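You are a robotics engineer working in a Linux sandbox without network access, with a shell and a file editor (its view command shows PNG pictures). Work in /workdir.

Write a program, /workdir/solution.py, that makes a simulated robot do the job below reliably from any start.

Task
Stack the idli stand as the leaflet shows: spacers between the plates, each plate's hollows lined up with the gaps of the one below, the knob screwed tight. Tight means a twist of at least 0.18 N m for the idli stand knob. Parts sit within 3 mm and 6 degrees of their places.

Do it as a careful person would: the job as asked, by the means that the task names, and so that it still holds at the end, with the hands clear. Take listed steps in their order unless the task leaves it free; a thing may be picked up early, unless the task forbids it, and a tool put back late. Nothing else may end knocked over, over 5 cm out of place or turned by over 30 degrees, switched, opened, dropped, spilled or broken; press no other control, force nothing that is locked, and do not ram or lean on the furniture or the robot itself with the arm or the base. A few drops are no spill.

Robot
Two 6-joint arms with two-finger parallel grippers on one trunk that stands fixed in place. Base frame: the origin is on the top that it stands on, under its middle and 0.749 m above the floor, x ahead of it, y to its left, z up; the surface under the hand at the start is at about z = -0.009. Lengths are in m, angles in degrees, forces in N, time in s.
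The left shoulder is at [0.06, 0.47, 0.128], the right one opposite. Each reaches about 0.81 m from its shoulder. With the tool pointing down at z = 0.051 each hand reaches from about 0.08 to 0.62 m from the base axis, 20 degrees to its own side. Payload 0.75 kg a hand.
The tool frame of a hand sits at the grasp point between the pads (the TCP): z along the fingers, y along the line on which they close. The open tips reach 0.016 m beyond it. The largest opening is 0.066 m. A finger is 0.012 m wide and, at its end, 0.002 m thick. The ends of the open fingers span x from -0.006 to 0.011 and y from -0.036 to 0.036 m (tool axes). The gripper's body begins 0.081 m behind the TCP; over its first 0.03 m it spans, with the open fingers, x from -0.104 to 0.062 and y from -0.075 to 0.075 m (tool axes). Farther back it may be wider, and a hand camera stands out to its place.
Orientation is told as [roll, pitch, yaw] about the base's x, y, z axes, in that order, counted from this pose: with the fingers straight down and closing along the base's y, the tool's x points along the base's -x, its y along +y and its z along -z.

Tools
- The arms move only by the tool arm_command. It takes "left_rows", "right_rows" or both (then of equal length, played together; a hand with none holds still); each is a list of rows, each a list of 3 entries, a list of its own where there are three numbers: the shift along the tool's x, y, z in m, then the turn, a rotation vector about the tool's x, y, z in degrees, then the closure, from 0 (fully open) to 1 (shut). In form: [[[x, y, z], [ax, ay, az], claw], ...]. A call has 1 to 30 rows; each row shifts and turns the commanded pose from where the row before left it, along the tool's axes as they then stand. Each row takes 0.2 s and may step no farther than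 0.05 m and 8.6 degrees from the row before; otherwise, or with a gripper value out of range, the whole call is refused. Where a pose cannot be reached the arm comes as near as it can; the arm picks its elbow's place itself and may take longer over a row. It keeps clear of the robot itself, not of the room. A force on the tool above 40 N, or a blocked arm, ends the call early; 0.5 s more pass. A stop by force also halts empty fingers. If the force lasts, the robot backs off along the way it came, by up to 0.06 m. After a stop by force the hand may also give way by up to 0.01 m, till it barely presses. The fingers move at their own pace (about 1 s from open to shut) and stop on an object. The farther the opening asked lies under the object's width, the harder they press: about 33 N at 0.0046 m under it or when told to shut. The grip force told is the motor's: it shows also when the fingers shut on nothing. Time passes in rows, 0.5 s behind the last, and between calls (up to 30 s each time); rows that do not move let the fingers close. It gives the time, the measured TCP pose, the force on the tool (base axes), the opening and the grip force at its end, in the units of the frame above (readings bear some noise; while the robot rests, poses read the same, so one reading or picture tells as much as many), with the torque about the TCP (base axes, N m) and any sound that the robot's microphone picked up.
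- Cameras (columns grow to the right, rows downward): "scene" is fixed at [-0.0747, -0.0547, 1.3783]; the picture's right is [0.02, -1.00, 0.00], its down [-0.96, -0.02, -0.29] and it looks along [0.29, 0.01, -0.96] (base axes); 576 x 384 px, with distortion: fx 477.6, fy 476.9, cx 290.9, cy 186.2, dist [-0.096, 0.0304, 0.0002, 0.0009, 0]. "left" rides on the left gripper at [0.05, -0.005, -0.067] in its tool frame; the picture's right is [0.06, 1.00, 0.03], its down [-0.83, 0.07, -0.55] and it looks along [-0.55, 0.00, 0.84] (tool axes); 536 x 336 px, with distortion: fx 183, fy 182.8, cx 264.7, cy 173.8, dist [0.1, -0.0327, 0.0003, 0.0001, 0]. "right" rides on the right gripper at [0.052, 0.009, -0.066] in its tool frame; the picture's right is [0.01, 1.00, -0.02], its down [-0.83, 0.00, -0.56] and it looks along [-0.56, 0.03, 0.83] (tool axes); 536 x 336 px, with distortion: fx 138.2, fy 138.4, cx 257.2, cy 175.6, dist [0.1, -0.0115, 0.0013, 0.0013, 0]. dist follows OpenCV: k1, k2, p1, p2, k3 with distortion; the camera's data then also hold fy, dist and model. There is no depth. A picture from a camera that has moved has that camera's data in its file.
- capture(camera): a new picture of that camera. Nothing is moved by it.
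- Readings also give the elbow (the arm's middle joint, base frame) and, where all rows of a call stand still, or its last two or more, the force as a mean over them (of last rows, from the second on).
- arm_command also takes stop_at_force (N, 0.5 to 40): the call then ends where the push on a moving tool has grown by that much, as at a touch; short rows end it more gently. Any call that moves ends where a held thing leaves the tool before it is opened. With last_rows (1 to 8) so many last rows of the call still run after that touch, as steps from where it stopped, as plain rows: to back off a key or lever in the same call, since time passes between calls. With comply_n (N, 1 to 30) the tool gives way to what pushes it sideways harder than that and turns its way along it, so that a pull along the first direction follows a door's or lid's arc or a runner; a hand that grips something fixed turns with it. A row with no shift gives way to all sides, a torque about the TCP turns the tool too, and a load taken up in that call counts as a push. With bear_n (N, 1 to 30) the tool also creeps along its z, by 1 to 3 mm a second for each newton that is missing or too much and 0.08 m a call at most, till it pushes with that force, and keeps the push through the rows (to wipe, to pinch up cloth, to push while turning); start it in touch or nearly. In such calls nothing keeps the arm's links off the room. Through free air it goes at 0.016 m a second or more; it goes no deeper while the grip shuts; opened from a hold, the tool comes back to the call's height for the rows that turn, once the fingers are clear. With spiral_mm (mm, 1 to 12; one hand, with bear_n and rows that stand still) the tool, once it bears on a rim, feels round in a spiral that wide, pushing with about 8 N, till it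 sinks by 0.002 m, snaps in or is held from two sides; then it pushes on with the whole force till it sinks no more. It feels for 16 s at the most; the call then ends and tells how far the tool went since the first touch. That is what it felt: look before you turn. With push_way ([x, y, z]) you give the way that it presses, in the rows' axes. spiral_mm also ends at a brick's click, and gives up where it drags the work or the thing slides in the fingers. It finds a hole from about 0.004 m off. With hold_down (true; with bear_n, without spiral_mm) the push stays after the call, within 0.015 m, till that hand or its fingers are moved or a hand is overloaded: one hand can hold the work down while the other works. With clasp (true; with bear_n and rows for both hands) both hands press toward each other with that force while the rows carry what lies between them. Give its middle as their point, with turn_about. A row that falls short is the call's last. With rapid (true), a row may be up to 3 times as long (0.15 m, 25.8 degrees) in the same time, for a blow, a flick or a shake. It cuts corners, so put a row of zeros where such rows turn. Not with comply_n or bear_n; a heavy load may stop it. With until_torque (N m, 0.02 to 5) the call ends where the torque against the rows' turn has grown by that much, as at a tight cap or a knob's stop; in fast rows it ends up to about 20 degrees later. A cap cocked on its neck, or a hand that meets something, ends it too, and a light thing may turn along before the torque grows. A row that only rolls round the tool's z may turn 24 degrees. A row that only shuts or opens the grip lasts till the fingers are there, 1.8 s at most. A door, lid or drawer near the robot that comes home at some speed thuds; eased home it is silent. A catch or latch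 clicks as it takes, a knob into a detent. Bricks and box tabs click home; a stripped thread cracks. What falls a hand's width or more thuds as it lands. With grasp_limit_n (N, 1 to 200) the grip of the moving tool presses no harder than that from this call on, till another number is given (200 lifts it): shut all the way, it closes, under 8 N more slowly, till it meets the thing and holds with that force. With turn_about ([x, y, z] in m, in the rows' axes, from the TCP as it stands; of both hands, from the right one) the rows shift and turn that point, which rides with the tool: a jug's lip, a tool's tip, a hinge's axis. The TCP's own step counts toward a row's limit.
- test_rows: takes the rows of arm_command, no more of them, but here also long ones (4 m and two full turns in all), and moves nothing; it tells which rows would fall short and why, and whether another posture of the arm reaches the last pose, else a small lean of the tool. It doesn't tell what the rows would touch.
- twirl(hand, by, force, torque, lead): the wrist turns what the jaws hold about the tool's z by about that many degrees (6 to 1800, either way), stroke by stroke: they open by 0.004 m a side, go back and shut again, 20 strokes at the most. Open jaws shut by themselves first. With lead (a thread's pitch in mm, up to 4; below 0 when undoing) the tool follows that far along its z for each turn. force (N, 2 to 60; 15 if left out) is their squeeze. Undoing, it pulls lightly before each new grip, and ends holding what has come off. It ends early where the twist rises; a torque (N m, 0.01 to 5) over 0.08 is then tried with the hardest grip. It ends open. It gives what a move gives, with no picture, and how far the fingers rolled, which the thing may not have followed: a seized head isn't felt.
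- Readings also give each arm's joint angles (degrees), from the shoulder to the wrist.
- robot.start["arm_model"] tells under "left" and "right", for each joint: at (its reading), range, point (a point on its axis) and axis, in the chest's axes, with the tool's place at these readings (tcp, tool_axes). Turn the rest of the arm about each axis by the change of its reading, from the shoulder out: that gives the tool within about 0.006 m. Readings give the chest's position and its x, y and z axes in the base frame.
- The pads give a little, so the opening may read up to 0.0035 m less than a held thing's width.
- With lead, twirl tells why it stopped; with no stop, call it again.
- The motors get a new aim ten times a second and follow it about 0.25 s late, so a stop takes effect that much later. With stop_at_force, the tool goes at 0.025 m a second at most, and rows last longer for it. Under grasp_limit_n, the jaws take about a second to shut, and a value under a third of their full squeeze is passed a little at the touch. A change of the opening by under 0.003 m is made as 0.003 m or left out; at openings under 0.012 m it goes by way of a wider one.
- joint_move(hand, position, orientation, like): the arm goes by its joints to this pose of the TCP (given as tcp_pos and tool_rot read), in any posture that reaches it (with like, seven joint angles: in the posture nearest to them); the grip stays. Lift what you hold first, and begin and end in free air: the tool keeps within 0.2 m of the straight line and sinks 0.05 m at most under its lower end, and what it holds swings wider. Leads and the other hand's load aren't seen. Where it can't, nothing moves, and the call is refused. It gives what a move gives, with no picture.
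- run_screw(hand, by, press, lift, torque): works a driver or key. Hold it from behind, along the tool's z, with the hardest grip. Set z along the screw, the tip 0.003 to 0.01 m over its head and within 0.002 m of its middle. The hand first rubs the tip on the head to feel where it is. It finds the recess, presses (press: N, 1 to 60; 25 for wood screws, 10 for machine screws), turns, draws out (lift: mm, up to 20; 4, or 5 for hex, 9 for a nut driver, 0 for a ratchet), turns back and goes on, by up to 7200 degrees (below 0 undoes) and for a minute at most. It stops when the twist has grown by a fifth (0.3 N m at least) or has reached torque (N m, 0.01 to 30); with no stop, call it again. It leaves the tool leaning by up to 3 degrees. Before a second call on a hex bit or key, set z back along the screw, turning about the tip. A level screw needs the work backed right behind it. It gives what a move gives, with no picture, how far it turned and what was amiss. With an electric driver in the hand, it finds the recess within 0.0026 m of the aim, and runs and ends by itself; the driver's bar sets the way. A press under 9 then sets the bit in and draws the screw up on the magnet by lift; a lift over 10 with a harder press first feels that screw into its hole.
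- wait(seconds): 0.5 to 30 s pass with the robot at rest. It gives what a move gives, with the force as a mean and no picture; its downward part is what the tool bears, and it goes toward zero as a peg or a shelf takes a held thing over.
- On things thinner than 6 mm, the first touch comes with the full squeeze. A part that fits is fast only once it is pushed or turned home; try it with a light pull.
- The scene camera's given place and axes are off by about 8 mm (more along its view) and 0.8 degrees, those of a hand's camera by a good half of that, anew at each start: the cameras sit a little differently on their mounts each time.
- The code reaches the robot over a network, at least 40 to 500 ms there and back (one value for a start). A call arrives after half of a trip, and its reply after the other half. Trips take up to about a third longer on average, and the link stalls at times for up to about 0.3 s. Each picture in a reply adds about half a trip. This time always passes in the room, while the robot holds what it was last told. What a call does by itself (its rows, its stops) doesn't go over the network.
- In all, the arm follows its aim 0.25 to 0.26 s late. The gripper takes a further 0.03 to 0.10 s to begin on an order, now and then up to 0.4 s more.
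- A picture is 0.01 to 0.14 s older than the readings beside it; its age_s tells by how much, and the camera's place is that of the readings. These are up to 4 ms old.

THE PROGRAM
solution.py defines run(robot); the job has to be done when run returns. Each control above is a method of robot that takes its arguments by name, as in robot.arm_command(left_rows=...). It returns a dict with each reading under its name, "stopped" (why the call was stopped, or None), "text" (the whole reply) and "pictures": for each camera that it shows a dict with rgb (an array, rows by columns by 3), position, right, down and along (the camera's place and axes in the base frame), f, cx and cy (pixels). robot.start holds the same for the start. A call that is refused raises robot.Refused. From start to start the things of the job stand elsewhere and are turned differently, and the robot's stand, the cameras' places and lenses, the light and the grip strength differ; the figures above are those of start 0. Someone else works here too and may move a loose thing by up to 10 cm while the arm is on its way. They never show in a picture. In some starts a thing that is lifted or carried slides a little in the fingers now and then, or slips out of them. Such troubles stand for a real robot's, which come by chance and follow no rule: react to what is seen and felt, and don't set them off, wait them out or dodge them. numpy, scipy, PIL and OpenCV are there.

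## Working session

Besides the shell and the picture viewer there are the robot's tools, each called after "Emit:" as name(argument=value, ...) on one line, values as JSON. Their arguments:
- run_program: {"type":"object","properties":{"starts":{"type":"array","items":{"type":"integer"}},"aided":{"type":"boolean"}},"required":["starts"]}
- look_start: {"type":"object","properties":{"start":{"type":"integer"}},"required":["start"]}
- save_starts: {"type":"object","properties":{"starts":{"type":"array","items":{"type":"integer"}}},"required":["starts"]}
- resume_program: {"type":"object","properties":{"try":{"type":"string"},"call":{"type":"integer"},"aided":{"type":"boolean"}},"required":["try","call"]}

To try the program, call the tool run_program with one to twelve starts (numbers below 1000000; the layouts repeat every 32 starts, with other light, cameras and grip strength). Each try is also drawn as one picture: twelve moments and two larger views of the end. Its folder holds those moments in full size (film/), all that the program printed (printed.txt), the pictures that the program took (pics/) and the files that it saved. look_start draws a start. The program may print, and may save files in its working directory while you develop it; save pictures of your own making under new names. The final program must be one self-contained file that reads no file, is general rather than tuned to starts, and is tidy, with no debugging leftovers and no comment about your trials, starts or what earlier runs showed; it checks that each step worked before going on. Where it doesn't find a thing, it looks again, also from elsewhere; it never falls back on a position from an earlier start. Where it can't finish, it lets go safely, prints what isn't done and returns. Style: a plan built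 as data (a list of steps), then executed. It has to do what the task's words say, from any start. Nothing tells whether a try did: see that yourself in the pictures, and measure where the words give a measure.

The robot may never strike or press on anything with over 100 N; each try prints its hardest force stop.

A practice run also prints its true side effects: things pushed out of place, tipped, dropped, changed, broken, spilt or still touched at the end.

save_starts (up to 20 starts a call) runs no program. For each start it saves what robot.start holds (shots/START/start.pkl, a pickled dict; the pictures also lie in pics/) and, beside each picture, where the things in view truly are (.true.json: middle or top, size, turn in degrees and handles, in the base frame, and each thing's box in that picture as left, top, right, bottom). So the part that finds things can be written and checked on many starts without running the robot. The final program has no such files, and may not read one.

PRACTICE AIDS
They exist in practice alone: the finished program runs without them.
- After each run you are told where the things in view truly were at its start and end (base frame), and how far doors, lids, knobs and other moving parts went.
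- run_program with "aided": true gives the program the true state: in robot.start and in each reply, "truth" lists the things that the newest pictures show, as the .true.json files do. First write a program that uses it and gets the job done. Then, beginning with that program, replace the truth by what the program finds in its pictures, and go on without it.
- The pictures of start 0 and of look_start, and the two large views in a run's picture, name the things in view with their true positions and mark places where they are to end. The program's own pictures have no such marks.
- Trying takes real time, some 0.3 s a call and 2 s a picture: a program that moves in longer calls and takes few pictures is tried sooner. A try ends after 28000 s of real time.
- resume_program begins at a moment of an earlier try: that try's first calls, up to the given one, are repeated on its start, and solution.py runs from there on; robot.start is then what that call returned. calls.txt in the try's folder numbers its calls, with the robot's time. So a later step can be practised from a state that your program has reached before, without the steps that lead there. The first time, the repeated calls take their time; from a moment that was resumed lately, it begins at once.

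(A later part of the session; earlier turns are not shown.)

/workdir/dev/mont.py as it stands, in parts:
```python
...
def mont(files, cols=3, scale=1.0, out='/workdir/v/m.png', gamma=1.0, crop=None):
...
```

Emit:
run_program(starts=[224,225,226,227,228,229], aided=false)

```text
start 224: the program ran to its end; ended at 840 s after 686 calls; force stops 0; side effects: none; picture: runs/043_start224/film.png
truly, at the start (base frame, m): idli plate middle [0.288, 0.269, 0.014], turned -51.0 degrees; steel spacer middle [0.259, 0.106, 0.009], turned -147.0 degrees; idli plate middle [0.43, -0.204, 0.014], turned -41.0 degrees; steel spacer middle [0.247, 0.063, 0.009], turned -134.0 degrees; idli plate middle [0.42, 0.107, 0.014], turned 9.0 degrees; steel spacer middle [0.282, -0.145, 0.009], turned 102.0 degrees; idli plate middle [0.305, -0.336, 0.014], turned 67.0 degrees; idli stand knob middle [0.286, -0.208, 0.015], turned -128.0 degrees; idli stand foot middle [0.321, -0.04, 0.092], turned -88.0 degrees; blue work board middle [0.359, -0.038, 0.0], turned -88.0 degrees; idli stand leaflet middle [0.634, -0.027, 0.124], turned -88.0 degrees
truly, at the end (base frame, m): idli plate middle [0.321, -0.041, 0.043], turned -90.0 degrees; idli plate middle [0.321, -0.042, 0.118], turned 1.0 degrees; steel spacer middle [0.321, -0.042, 0.099], turned -169.0 degrees; idli plate middle [0.321, -0.042, 0.081], turned -45.0 degrees; idli plate middle [0.321, -0.042, 0.156], turned 135.0 degrees; idli stand knob middle [0.321, -0.042, 0.18], turned 86.0 degrees; green checked napkin middle [0.276, -0.646, 0.009], its own corners [[0.386, -0.666, -0.009], [0.362, -0.567, -0.009], [0.185, -0.641, -0.009], [0.298, -0.761, -0.006]], 29% lying open
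The stand is stacked and its knob is tight.

start 225: the program ran to its end; ended at 997 s after 796 calls; force stops 0; side effects: none; picture: runs/043_start225/film.png
truly, at the start (base frame, m): idli plate middle [0.336, 0.245, 0.021], turned 178.0 degrees; steel spacer middle [0.291, 0.127, 0.015], turned -176.0 degrees; idli plate middle [0.422, -0.203, 0.021], turned -165.0 degrees; steel spacer middle [0.275, 0.051, 0.015], turned -143.0 degrees; idli plate middle [0.444, 0.08, 0.021], turned 179.0 degrees; steel spacer middle [0.235, -0.162, 0.015], turned 42.0 degrees; idli plate middle [0.273, -0.36, 0.021], turned -98.0 degrees; idli stand knob middle [0.229, -0.234, 0.021], turned 117.0 degrees; idli stand foot middle [0.328, -0.054, 0.098], turned -95.0 degrees; blue work board middle [0.366, -0.057, 0.006], turned -95.0 degrees; idli stand leaflet middle [0.64, -0.081, 0.128], turned -95.0 degrees; steel liner middle [0.615, -0.425, 0.028], turned -95.0 degrees
truly, at the end (base frame, m): idli plate middle [0.327, -0.055, 0.05], turned 171.0 degrees; idli plate middle [0.327, -0.056, 0.125], turned 171.0 degrees; steel spacer middle [0.327, -0.056, 0.106], turned -115.0 degrees; idli plate middle [0.327, -0.056, 0.087], turned 126.0 degrees; steel spacer middle [0.327, -0.056, 0.144], turned 2.0 degrees; idli plate middle [0.327, -0.056, 0.163], turned -54.0 degrees; idli stand knob middle [0.327, -0.055, 0.188], turned 42.0 degrees; green checked napkin middle [0.206, -0.65, 0.015], its own corners [[0.312, -0.684, -0.003], [0.301, -0.583, -0.003], [0.116, -0.633, -0.003], [0.213, -0.766, 0.0]], 29% lying open; steel liner middle [0.615, -0.425, 0.028], turned -95.0 degrees; red chapati box middle [0.563, -0.682, 0.026], turned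 -95.0 degrees
stack spacer 1: the spacer does not lie as it was seen
The stand is stacked and its knob is tight.

start 226: the program ran to its end; ended at 940 s after 739 calls; force stops 0; side effects: none; picture: runs/043_start226/film.png
truly, at the start (base frame, m): idli plate middle [0.239, 0.282, 0.019], turned 42.0 degrees; steel spacer middle [0.204, 0.156, 0.014], turned 19.0 degrees; idli plate middle [0.414, -0.161, 0.019], turned -43.0 degrees; steel spacer middle [0.216, 0.092, 0.014], turned 136.0 degrees; idli plate middle [0.381, 0.156, 0.019], turned -65.0 degrees; steel spacer middle [0.236, -0.118, 0.014], turned 116.0 degrees; idli plate middle [0.305, -0.321, 0.019], turned -75.0 degrees; idli stand knob middle [0.251, -0.171, 0.02], turned -146.0 degrees; idli stand foot middle [0.285, -0.016, 0.098], turned -85.0 degrees; blue work board middle [0.324, -0.012, 0.005], turned -85.0 degrees; idli stand leaflet middle [0.597, 0.014, 0.121], turned -85.0 degrees
truly, at the end (base frame, m): idli plate middle [0.285, -0.016, 0.049], turned 4.0 degrees; idli plate middle [0.285, -0.017, 0.125], turned 4.0 degrees; idli plate middle [0.285, -0.017, 0.087], turned -131.0 degrees; idli plate middle [0.285, -0.017, 0.163], turned -41.0 degrees; idli stand knob middle [0.285, -0.017, 0.188], turned 48.0 degrees; green checked napkin middle [0.274, -0.624, 0.014], its own corners [[0.385, -0.638, -0.004], [0.355, -0.541, -0.004], [0.182, -0.623, -0.004], [0.302, -0.737, -0.001]], 29% lying open; red chapati box middle [0.631, -0.591, 0.026], turned -85.0 degrees; steel liner middle [0.636, -0.329, 0.028], turned -85.0 degrees
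stack spacer 3: stopped in row 7 (right hand): the held thing left the tool; the commanded pose is now the measured one
The stand is stacked and its knob is tight.

start 227: the program ran to its end; ended at 1031 s after 689 calls; force stops 0; side effects: none; picture: runs/043_start227/film.png
truly, at the start (base frame, m): idli plate middle [0.277, 0.268, 0.023], turned -14.0 degrees; steel spacer middle [0.253, 0.139, 0.018], turned 130.0 degrees; idli plate middle [0.448, -0.163, 0.023], turned 147.0 degrees; steel spacer middle [0.235, 0.048, 0.018], turned -125.0 degrees; idli plate middle [0.401, 0.132, 0.023], turned 76.0 degrees; steel spacer middle [0.242, -0.146, 0.018], turned 44.0 degrees; idli plate middle [0.305, -0.322, 0.023], turned -59.0 degrees; idli stand knob middle [0.276, -0.207, 0.024], turned 79.0 degrees; idli stand foot middle [0.323, -0.023, 0.1], turned -84.0 degrees; blue work board middle [0.361, -0.02, 0.009], turned -84.0 degrees; idli stand leaflet middle [0.634, 0.007, 0.132], turned -84.0 degrees
truly, at the end (base frame, m): idli plate middle [0.322, -0.022, 0.052], turned 3.0 degrees; idli plate middle [0.322, -0.023, 0.126], turned -177.0 degrees; steel spacer middle [0.322, -0.023, 0.108], turned -156.0 degrees; idli plate middle [0.323, -0.022, 0.089], turned 47.0 degrees; steel spacer middle [0.322, -0.023, 0.145], turned 70.0 degrees; idli plate middle [0.322, -0.023, 0.164], turned -44.0 degrees; idli stand knob middle [0.322, -0.022, 0.188], turned -20.0 degrees; green checked napkin middle [0.311, -0.632, 0.018], its own corners [[0.422, -0.646, 0.0], [0.392, -0.548, 0.0], [0.219, -0.631, 0.0], [0.339, -0.745, 0.003]], 29% lying open
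stack plate 2: the plate does not lie as it was seen
The stand is stacked and its knob is tight.

start 228: the program ran to its end; ended at 1145 s after 718 calls; force stops 0; side effects: none; picture: runs/043_start228/film.png
truly, at the start (base frame, m): idli plate middle [0.228, 0.264, 0.016], turned 131.0 degrees; steel spacer middle [0.19, 0.135, 0.011], turned 143.0 degrees; idli plate middle [0.367, -0.171, 0.016], turned -156.0 degrees; steel spacer middle [0.193, 0.061, 0.011], turned 130.0 degrees; idli plate middle [0.351, 0.146, 0.016], turned 109.0 degrees; steel spacer middle [0.202, -0.136, 0.011], turned -170.0 degrees; idli plate middle [0.252, -0.313, 0.016], turned -9.0 degrees; idli stand knob middle [0.21, -0.211, 0.017], turned 47.0 degrees; idli stand foot middle [0.262, -0.032, 0.091], turned -86.0 degrees; blue work board middle [0.299, -0.029, 0.002], turned -86.0 degrees; idli stand leaflet middle [0.573, -0.01, 0.129], turned -86.0 degrees; steel liner middle [0.602, -0.354, 0.026], turned -86.0 degrees
truly, at the end (base frame, m): idli plate middle [0.26, -0.031, 0.044], turned 91.0 degrees; idli plate middle [0.26, -0.031, 0.117], turned 180.0 degrees; steel spacer middle [0.26, -0.031, 0.099], turned 96.0 degrees; idli plate middle [0.26, -0.031, 0.08], turned 45.0 degrees; steel spacer middle [0.26, -0.031, 0.135], turned -137.0 degrees; idli plate middle [0.26, -0.031, 0.153], turned 47.0 degrees; idli stand knob middle [0.26, -0.032, 0.177], turned 116.0 degrees; green checked napkin middle [0.233, -0.64, 0.011], its own corners [[0.344, -0.657, -0.006], [0.316, -0.559, -0.006], [0.141, -0.637, -0.006], [0.258, -0.754, -0.004]], 29% lying open; steel liner middle [0.602, -0.354, 0.026], turned -86.0 degrees; red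 chapati box middle [0.591, -0.615, 0.024], turned -86.0 degrees
The stand is stacked and its knob is tight.

start 229: the program ran to its end; ended at 896 s after 705 calls; force stops 0; side effects: none; picture: runs/043_start229/film.png
truly, at the start (base frame, m): idli plate middle [0.249, 0.216, 0.015], turned -43.0 degrees; steel spacer middle [0.193, 0.088, 0.01], turned 48.0 degrees; idli plate middle [0.414, -0.231, 0.015], turned 41.0 degrees; steel spacer middle [0.221, 0.021, 0.01], turned -81.0 degrees; idli plate middle [0.379, 0.066, 0.015], turned -173.0 degrees; steel spacer middle [0.249, -0.194, 0.01], turned 150.0 degrees; idli plate middle [0.286, -0.363, 0.015], turned 31.0 degrees; idli stand knob middle [0.233, -0.259, 0.015], turned 25.0 degrees; idli stand foot middle [0.288, -0.092, 0.091], turned -86.0 degrees; blue work board middle [0.325, -0.09, 0.001], turned -86.0 degrees; idli stand leaflet middle [0.599, -0.073, 0.123], turned -86.0 degrees; steel liner middle [0.626, -0.417, 0.026], turned -86.0 degrees
truly, at the end (base frame, m): idli plate middle [0.287, -0.094, 0.153], turned -45.0 degrees; idli plate middle [0.287, -0.094, 0.08], turned 45.0 degrees; idli plate middle [0.288, -0.094, 0.043], turned -179.0 degrees; idli plate middle [0.287, -0.094, 0.117], turned 90.0 degrees; idli stand knob middle [0.288, -0.094, 0.177], turned -37.0 degrees; green checked napkin middle [0.254, -0.7, 0.01], its own corners [[0.365, -0.718, -0.008], [0.338, -0.619, -0.008], [0.163, -0.696, -0.008], [0.278, -0.814, -0.005]], 29% lying open; steel liner middle [0.626, -0.417, 0.026], turned -86.0 degrees
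The stand is stacked and its knob is tight.
```

Emit:
run_program(starts=[230,231,232,233], aided=false)

```text
start 230: the program ran to its end; ended at 1044 s after 734 calls; force stops 0; side effects: none; picture: runs/044_start230/film.png
truly, at the start (base frame, m): idli plate middle [0.309, 0.181, 0.019], turned -91.0 degrees; steel spacer middle [0.265, 0.03, 0.014], turned 178.0 degrees; idli plate middle [0.412, -0.273, 0.019], turned 121.0 degrees; steel spacer middle [0.246, -0.01, 0.014], turned -179.0 degrees; idli plate middle [0.411, 0.025, 0.019], turned -121.0 degrees; steel spacer middle [0.23, -0.232, 0.014], turned 103.0 degrees; idli plate middle [0.263, -0.403, 0.019], turned -8.0 degrees; idli stand knob middle [0.227, -0.291, 0.02], turned 160.0 degrees; idli stand foot middle [0.309, -0.117, 0.094], turned -93.0 degrees; blue work board middle [0.346, -0.119, 0.006], turned -93.0 degrees; steel liner middle [0.609, -0.476, 0.027], turned -93.0 degrees; idli stand leaflet middle [0.619, -0.131, 0.121], turned -93.0 degrees; red chapati box middle [0.568, -0.734, 0.025], turned -93.0 degrees
truly, at the end (base frame, m): idli plate middle [0.308, -0.119, 0.155], turned -50.0 degrees; steel spacer middle [0.308, -0.119, 0.065], turned -147.0 degrees; idli plate middle [0.309, -0.119, 0.083], turned 131.0 degrees; steel spacer middle [0.309, -0.12, 0.101], turned -116.0 degrees; idli plate middle [0.308, -0.119, 0.047], turned -93.0 degrees; steel spacer middle [0.308, -0.119, 0.137], turned 147.0 degrees; idli plate middle [0.308, -0.119, 0.119], turned -5.0 degrees; idli stand knob middle [0.309, -0.119, 0.178], turned -169.0 degrees; green checked napkin middle [0.209, -0.717, 0.015], its own corners [[0.317, -0.747, -0.003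], [0.302, -0.646, -0.003], [0.119, -0.704, -0.003], [0.221, -0.833, 0.0]], 29% lying open; steel liner middle [0.609, -0.476, 0.027], turned -93.0 degrees; idli stand foot middle [0.309, -0.119, 0.094], turned -95.0 degrees; blue work board middle [0.345, -0.119, 0.006], turned -93.0 degrees
stack plate 3: stopped in row 5 (right hand): the held thing left the tool; the commanded pose is now the measured one
The stand is stacked and its knob is tight.

start 231: the program ran to its end; ended at 967 s after 743 calls; force stops 0; side effects: none; picture: runs/044_start231/film.png
truly, at the start (base frame, m): idli plate middle [0.337, 0.263, 0.023], turned 25.0 degrees; steel spacer middle [0.276, 0.133, 0.018], turned -120.0 degrees; idli plate middle [0.405, -0.216, 0.023], turned -65.0 degrees; steel spacer middle [0.27, 0.063, 0.018], turned 121.0 degrees; idli plate middle [0.45, 0.073, 0.023], turned -43.0 degrees; steel spacer middle [0.234, -0.177, 0.018], turned -58.0 degrees; idli plate middle [0.269, -0.385, 0.023], turned 108.0 degrees; idli stand knob middle [0.239, -0.248, 0.024], turned -162.0 degrees; idli stand foot middle [0.32, -0.061, 0.104], turned -95.0 degrees; blue work board middle [0.36, -0.064, 0.008], turned -95.0 degrees; idli stand leaflet middle [0.634, -0.089, 0.135], turned -95.0 degrees
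truly, at the end (base frame, m): idli plate middle [0.318, -0.062, 0.053], turned -8.0 degrees; idli plate middle [0.319, -0.063, 0.131], turned -98.0 degrees; steel spacer middle [0.319, -0.063, 0.112], turned 139.0 degrees; idli plate middle [0.318, -0.062, 0.092], turned -52.0 degrees; steel spacer middle [0.318, -0.062, 0.15], turned -31.0 degrees; idli plate middle [0.319, -0.063, 0.17], turned 127.0 degrees; idli stand knob middle [0.319, -0.062, 0.195], turned 98.0 degrees; green checked napkin middle [0.197, -0.656, 0.017], its own corners [[0.303, -0.691, 0.0], [0.292, -0.59, 0.0], [0.107, -0.639, 0.0], [0.203, -0.773, 0.002]], 29% lying open; steel liner middle [0.607, -0.433, 0.034], turned -95.0 degrees; red chapati box middle [0.554, -0.69, 0.032], turned -95.0 degrees
The stand is stacked and its knob is tight.

start 232: the program ran to its end; ended at 707 s after 631 calls; force stops 0; side effects: none; picture: runs/044_start232/film.png
truly, at the start (base frame, m): idli plate middle [0.266, 0.134, 0.017], turned 47.0 degrees; steel spacer middle [0.227, 0.013, 0.012], turned 0.0 degrees; idli plate middle [0.391, -0.333, 0.017], turned -101.0 degrees; steel spacer middle [0.214, -0.047, 0.012], turned 88.0 degrees; idli plate middle [0.382, -0.029, 0.017], turned 77.0 degrees; steel spacer middle [0.221, -0.283, 0.012], turned 171.0 degrees; idli plate middle [0.254, -0.48, 0.017], turned -44.0 degrees; idli stand knob middle [0.224, -0.326, 0.018], turned 67.0 degrees; idli stand foot middle [0.28, -0.171, 0.095], turned -89.0 degrees; blue work board middle [0.319, -0.17, 0.003], turned -89.0 degrees; idli stand leaflet middle [0.593, -0.167, 0.122], turned -89.0 degrees
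truly, at the end (base frame, m): idli plate middle [0.28, -0.171, 0.046], turned -2.0 degrees; steel spacer middle [0.28, -0.171, 0.065], turned 38.0 degrees; idli plate middle [0.28, -0.171, 0.121], turned -92.0 degrees; steel spacer middle [0.28, -0.171, 0.102], turned 140.0 degrees; idli plate middle [0.28, -0.171, 0.084], turned 44.0 degrees; steel spacer middle [0.28, -0.171, 0.14], turned 124.0 degrees; idli plate middle [0.28, -0.171, 0.159], turned -47.0 degrees; idli stand knob middle [0.28, -0.171, 0.183], turned 105.0 degrees; idli stand foot middle [0.28, -0.171, 0.095], turned -93.0 degrees; steel liner middle [0.603, -0.512, 0.027], turned -89.0 degrees; blue work board middle [0.318, -0.17, 0.003], turned -89.0 degrees; green checked napkin middle [0.217, -0.776, 0.012], its own corners [[0.327, -0.799, -0.006], [0.305, -0.7, -0.006], [0.126, -0.767, -0.006], [0.236, -0.891, -0.003]], 29% lying open
The stand is stacked and its knob is tight.

start 233: the program ran to its end; ended at 899 s after 690 calls; force stops 0; side effects: none; picture: runs/044_start233/film.png
truly, at the start (base frame, m): idli plate middle [0.297, 0.212, 0.016], turned 47.0 degrees; steel spacer middle [0.248, 0.069, 0.011], turned 39.0 degrees; idli plate middle [0.416, -0.247, 0.016], turned 15.0 degrees; steel spacer middle [0.238, 0.013, 0.011], turned -21.0 degrees; idli plate middle [0.42, 0.067, 0.016], turned -2.0 degrees; steel spacer middle [0.233, -0.217, 0.011], turned 81.0 degrees; idli plate middle [0.259, -0.405, 0.016], turned 139.0 degrees; idli stand knob middle [0.247, -0.264, 0.017], turned -161.0 degrees; idli stand foot middle [0.304, -0.093, 0.096], turned -92.0 degrees; blue work board middle [0.344, -0.095, 0.001], turned -92.0 degrees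; idli stand leaflet middle [0.619, -0.104, 0.127], turned -92.0 degrees
truly, at the end (base frame, m): idli plate middle [0.304, -0.094, 0.161], turned 41.0 degrees; steel spacer middle [0.303, -0.094, 0.065], turned 21.0 degrees; idli plate middle [0.303, -0.094, 0.046], turned 87.0 degrees; steel spacer middle [0.304, -0.094, 0.104], turned 37.0 degrees; idli plate middle [0.304, -0.094, 0.084], turned -48.0 degrees; steel spacer middle [0.304, -0.094, 0.142], turned 34.0 degrees; idli plate middle [0.304, -0.094, 0.123], turned 176.0 degrees; idli stand knob middle [0.304, -0.094, 0.187], turned 43.0 degrees; green checked napkin middle [0.214, -0.695, 0.01], its own corners [[0.322, -0.723, -0.008], [0.306, -0.623, -0.008], [0.124, -0.682, -0.008], [0.227, -0.81, -0.005]], 29% lying open; steel liner middle [0.612, -0.449, 0.026], turned -92.0 degrees; red chapati box middle [0.573, -0.708, 0.024], turned -92.0 degrees
The stand is stacked and its knob is tight.
```

Emit:
run_program(starts=[234,235,236,237], aided=false)

```text
start 234: the program ran to its end; ended at 972 s after 686 calls; force stops 0; side effects: none; picture: runs/045_start234/film.png
truly, at the start (base frame, m): idli plate middle [0.265, 0.195, 0.023], turned -61.0 degrees; steel spacer middle [0.215, 0.065, 0.018], turned 180.0 degrees; idli plate middle [0.426, -0.255, 0.023], turned 155.0 degrees; steel spacer middle [0.219, -0.022, 0.018], turned 2.0 degrees; idli plate middle [0.38, 0.054, 0.023], turned 6.0 degrees; steel spacer middle [0.218, -0.228, 0.018], turned 10.0 degrees; idli plate middle [0.269, -0.402, 0.023], turned 155.0 degrees; idli stand knob middle [0.225, -0.301, 0.024], turned 112.0 degrees; idli stand foot middle [0.294, -0.109, 0.101], turned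 -87.0 degrees; blue work board middle [0.332, -0.107, 0.009], turned -87.0 degrees; steel liner middle [0.632, -0.434, 0.03], turned -87.0 degrees; idli stand leaflet middle [0.607, -0.09, 0.135], turned -87.0 degrees; green checked napkin middle [0.259, -0.716, 0.017], its own corners [[0.37, -0.735, 0.0], [0.344, -0.636, 0.0], [0.168, -0.712, 0.0], [0.284, -0.83, 0.003]], 29% lying open; red chapati box middle [0.612, -0.684, 0.028], turned -91.0 degrees
truly, at the end (base frame, m): idli plate middle [0.293, -0.111, 0.165], turned -44.0 degrees; steel spacer middle [0.293, -0.111, 0.071], turned 156.0 degrees; idli plate middle [0.293, -0.111, 0.09], turned 138.0 degrees; steel spacer middle [0.293, -0.111, 0.108], turned 72.0 degrees; idli plate middle [0.293, -0.111, 0.052], turned 2.0 degrees; steel spacer middle [0.293, -0.111, 0.146], turned 46.0 degrees; idli plate middle [0.293, -0.111, 0.127], turned -179.0 degrees; idli stand knob middle [0.293, -0.111, 0.19], turned 12.0 degrees; green checked napkin middle [0.259, -0.716, 0.017], its own corners [[0.37, -0.735, 0.0], [0.344, -0.636, 0.0], [0.168, -0.712, 0.0], [0.284, -0.83, 0.003]], 29% lying open; steel liner middle [0.632, -0.434, 0.03], turned -87.0 degrees; idli stand foot middle [0.293, -0.111, 0.101], turned -89.0 degrees
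The stand is stacked and its knob is tight.

start 235: the program ran to its end; ended at 1125 s after 769 calls; force stops 0; side effects: none; picture: runs/045_start235/film.png
truly, at the start (base frame, m): idli plate middle [0.237, 0.15, 0.02], turned -172.0 degrees; steel spacer middle [0.218, 0.022, 0.015], turned -60.0 degrees; idli plate middle [0.409, -0.314, 0.02], turned 39.0 degrees; steel spacer middle [0.203, -0.069, 0.015], turned 0.0 degrees; idli plate middle [0.378, 0.018, 0.02], turned 143.0 degrees; steel spacer middle [0.238, -0.276, 0.015], turned 178.0 degrees; idli plate middle [0.319, -0.464, 0.02], turned 151.0 degrees; idli stand knob middle [0.234, -0.316, 0.02], turned -10.0 degrees; idli stand foot middle [0.287, -0.159, 0.098], turned -83.0 degrees; blue work board middle [0.325, -0.154, 0.005], turned -83.0 degrees; idli stand leaflet middle [0.599, -0.121, 0.132], turned -83.0 degrees
truly, at the end (base frame, m): idli plate middle [0.287, -0.16, 0.049], turned -174.0 degrees; idli plate middle [0.286, -0.16, 0.125], turned 5.0 degrees; idli plate middle [0.286, -0.161, 0.087], turned 140.0 degrees; steel spacer middle [0.286, -0.16, 0.143], turned 141.0 degrees; idli plate middle [0.286, -0.161, 0.162], turned -130.0 degrees; idli stand knob middle [0.286, -0.16, 0.187], turned 17.0 degrees; green checked napkin middle [0.289, -0.767, 0.014], its own corners [[0.401, -0.778, -0.003], [0.369, -0.682, -0.003], [0.198, -0.768, -0.003], [0.32, -0.879, -0.001]], 29% lying open; idli stand foot middle [0.286, -0.16, 0.098], turned -86.0 degrees; blue work board middle [0.325, -0.154, 0.005], turned -83.0 degrees; steel liner middle [0.645, -0.463, 0.032], turned -83.0 degrees
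stack spacer 2: stopped in row 8 (right hand): the held thing left the tool; the commanded pose is now the measured one
stack plate 4: stopped in row 7 (right hand): the held thing left the tool; the commanded pose is now the measured one
The stand is stacked and its knob is tight.

start 236: the program ran to its end; ended at 886 s after 699 calls; force stops 0; side effects: none; picture: runs/045_start236/film.png
truly, at the start (base frame, m): idli plate middle [0.325, 0.238, 0.023], turned 48.0 degrees; steel spacer middle [0.264, 0.103, 0.018], turned 59.0 degrees; idli plate middle [0.395, -0.223, 0.023], turned 95.0 degrees; steel spacer middle [0.26, 0.056, 0.018], turned 147.0 degrees; idli plate middle [0.417, 0.083, 0.023], turned 76.0 degrees; steel spacer middle [0.223, -0.191, 0.018], turned 50.0 degrees; idli plate middle [0.254, -0.348, 0.023], turned -105.0 degrees; idli stand knob middle [0.241, -0.233, 0.024], turned -15.0 degrees; idli stand foot middle [0.315, -0.06, 0.103], turned -95.0 degrees; blue work board middle [0.355, -0.064, 0.008], turned -95.0 degrees; idli stand leaflet middle [0.628, -0.09, 0.131], turned -95.0 degrees; steel liner middle [0.601, -0.434, 0.03], turned -95.0 degrees
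truly, at the end (base frame, m): idli plate middle [0.312, -0.06, 0.053], turned -7.0 degrees; idli plate middle [0.312, -0.06, 0.131], turned 82.0 degrees; steel spacer middle [0.312, -0.06, 0.111], turned -178.0 degrees; idli plate middle [0.312, -0.06, 0.092], turned 37.0 degrees; steel spacer middle [0.313, -0.06, 0.15], turned -4.0 degrees; idli plate middle [0.312, -0.06, 0.17], turned -54.0 degrees; idli stand knob middle [0.313, -0.06, 0.195], turned 119.0 degrees; green checked napkin middle [0.19, -0.655, 0.017], its own corners [[0.296, -0.69, -0.001], [0.285, -0.589, -0.001], [0.1, -0.637, -0.001], [0.196, -0.771, 0.002]], 29% lying open; steel liner middle [0.601, -0.434, 0.03], turned -95.0 degrees; red chapati box middle [0.56, -0.694, 0.028], turned -96.0 degrees
stack plate 2: the plate does not lie as it was seen
The stand is stacked and its knob is tight.

start 237: the program ran to its end; ended at 940 s after 709 calls; force stops 0; side effects: none; picture: runs/045_start237/film.png
truly, at the start (base frame, m): idli plate middle [0.317, 0.272, 0.016], turned 155.0 degrees; steel spacer middle [0.272, 0.129, 0.011], turned 119.0 degrees; idli plate middle [0.445, -0.179, 0.016], turned 107.0 degrees; steel spacer middle [0.254, 0.087, 0.011], turned -117.0 degrees; idli plate middle [0.409, 0.118, 0.016], turned -11.0 degrees; steel spacer middle [0.285, -0.119, 0.011], turned 36.0 degrees; idli plate middle [0.314, -0.328, 0.016], turned 126.0 degrees; idli stand knob middle [0.289, -0.176, 0.016], turned 163.0 degrees; idli stand foot middle [0.333, -0.025, 0.091], turned -89.0 degrees; blue work board middle [0.371, -0.024, 0.002], turned -89.0 degrees; idli stand leaflet middle [0.646, -0.018, 0.128], turned -89.0 degrees
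truly, at the end (base frame, m): idli plate middle [0.334, -0.025, 0.044], turned 87.0 degrees; idli plate middle [0.334, -0.024, 0.117], turned 87.0 degrees; steel spacer middle [0.334, -0.025, 0.099], turned -151.0 degrees; idli plate middle [0.334, -0.024, 0.08], turned -48.0 degrees; idli plate middle [0.334, -0.025, 0.153], turned 131.0 degrees; idli stand knob middle [0.334, -0.024, 0.177], turned 70.0 degrees; green checked napkin middle [0.276, -0.631, 0.011], its own corners [[0.385, -0.653, -0.006], [0.363, -0.553, -0.006], [0.184, -0.623, -0.006], [0.295, -0.745, -0.004]], 29% lying open
The stand is stacked and its knob is tight.
```

```bash
cd /workdir && R="runs/04[0-5]_start*"; echo tries $(ls -d $R | wc -l); for d in $R; do cmp -s solution.py $d/solution.py || echo differs $d; done
echo slips: $(grep -l "left the tool" $(for d in $R; do echo $d/printed.txt; done) | wc -l) tries, $(cat $(for d in $R; do echo $d/printed.txt; done) | grep -c "left the tool") events
echo not-as-seen: $(grep -l "does not lie" $(for d in $R; do echo $d/printed.txt; done) | wc -l) tries
cat $(for d in $R; do echo $d/printed.txt; done) | sed 's/^[^:]*: //; s/stopped in row . ([a-z]* hand): //' | sort | uniq -c
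python - <<'E'
import sys, glob, cv2
sys.path.insert(0, '/workdir/dev')
from mont import mont
ims = []
for r, ks in (('042_start223', (-11, -2, -1)), ('044_start230', (-26, -11, -1)), ('045_start235', (-11, -2, -1))):
    fs = sorted(glob.glob(f'/workdir/runs/{r}/pics/*.png'), key=lambda f: int(f.split('/')[-1].split('_')[0]))
    for k in ks:
        im = cv2.imread(fs[k]); cv2.putText(im, r + ' ' + fs[k].split('/')[-1], (3, 14), 0, 0.5, (0, 255, 255), 1); ims.append(im)
mont(ims, 3, 1)
E
```

```text
tries 32
slips: 10 tries, 15 events
not-as-seen: 5 tries
     32 The stand is stacked and its knob is tight.
     15 the held thing left the tool; the commanded pose is now the measured one
      4 the plate does not lie as it was seen
      1 the spacer does not lie as it was seen
```

View /workdir/v/m.png

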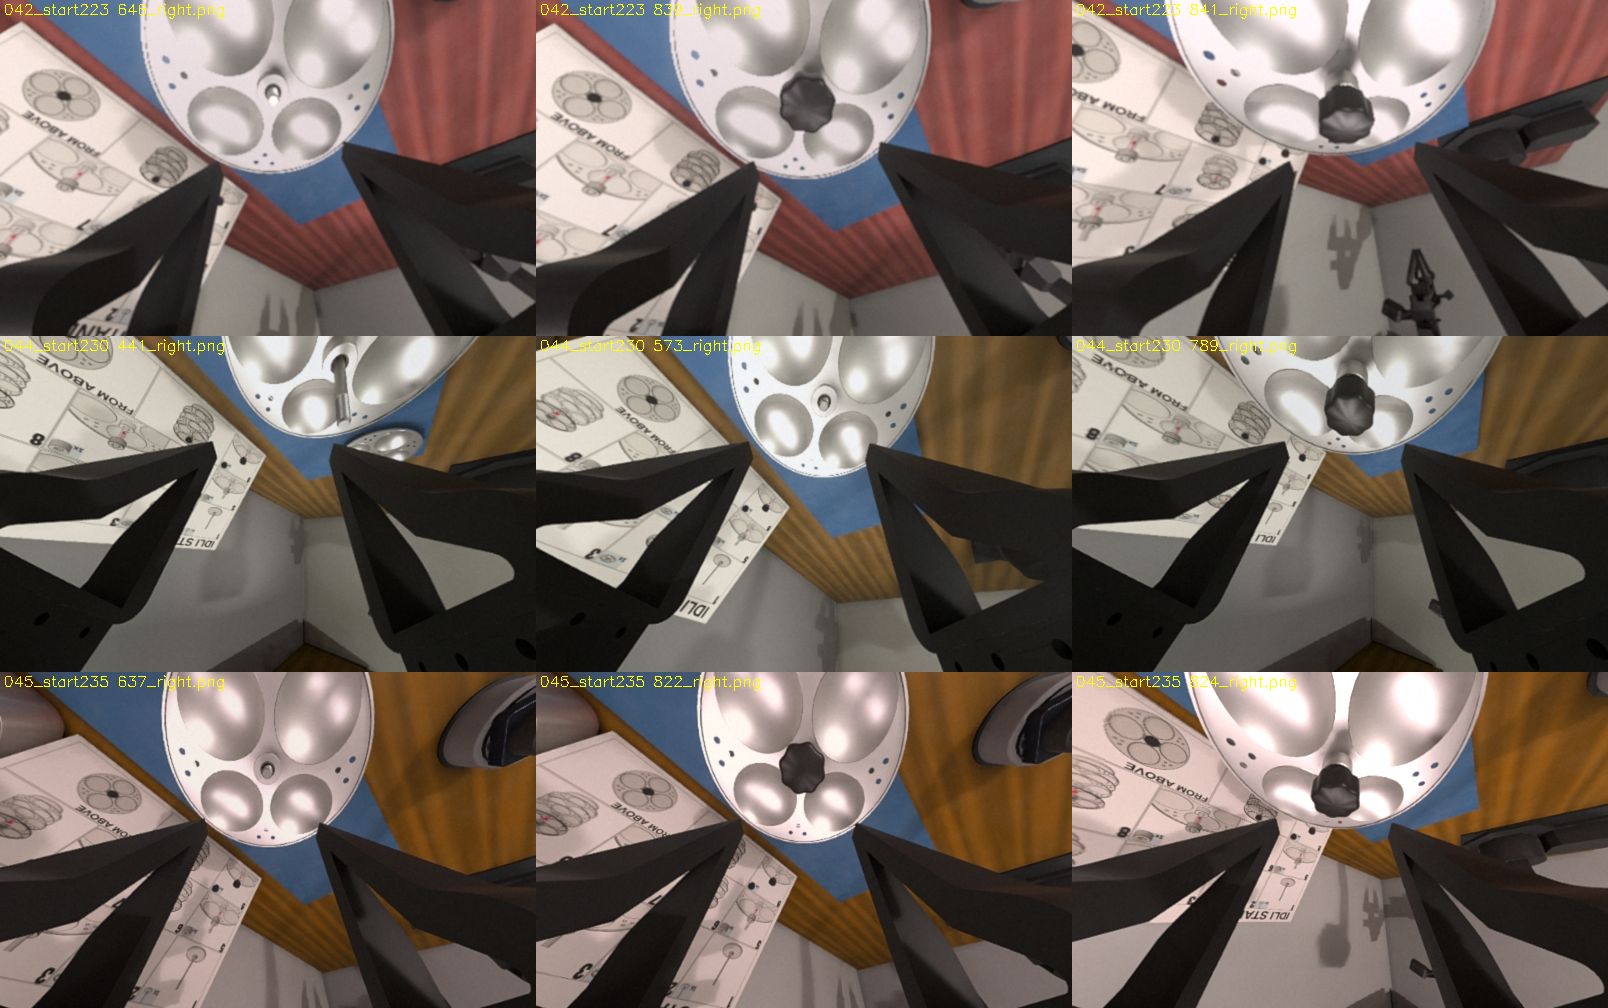

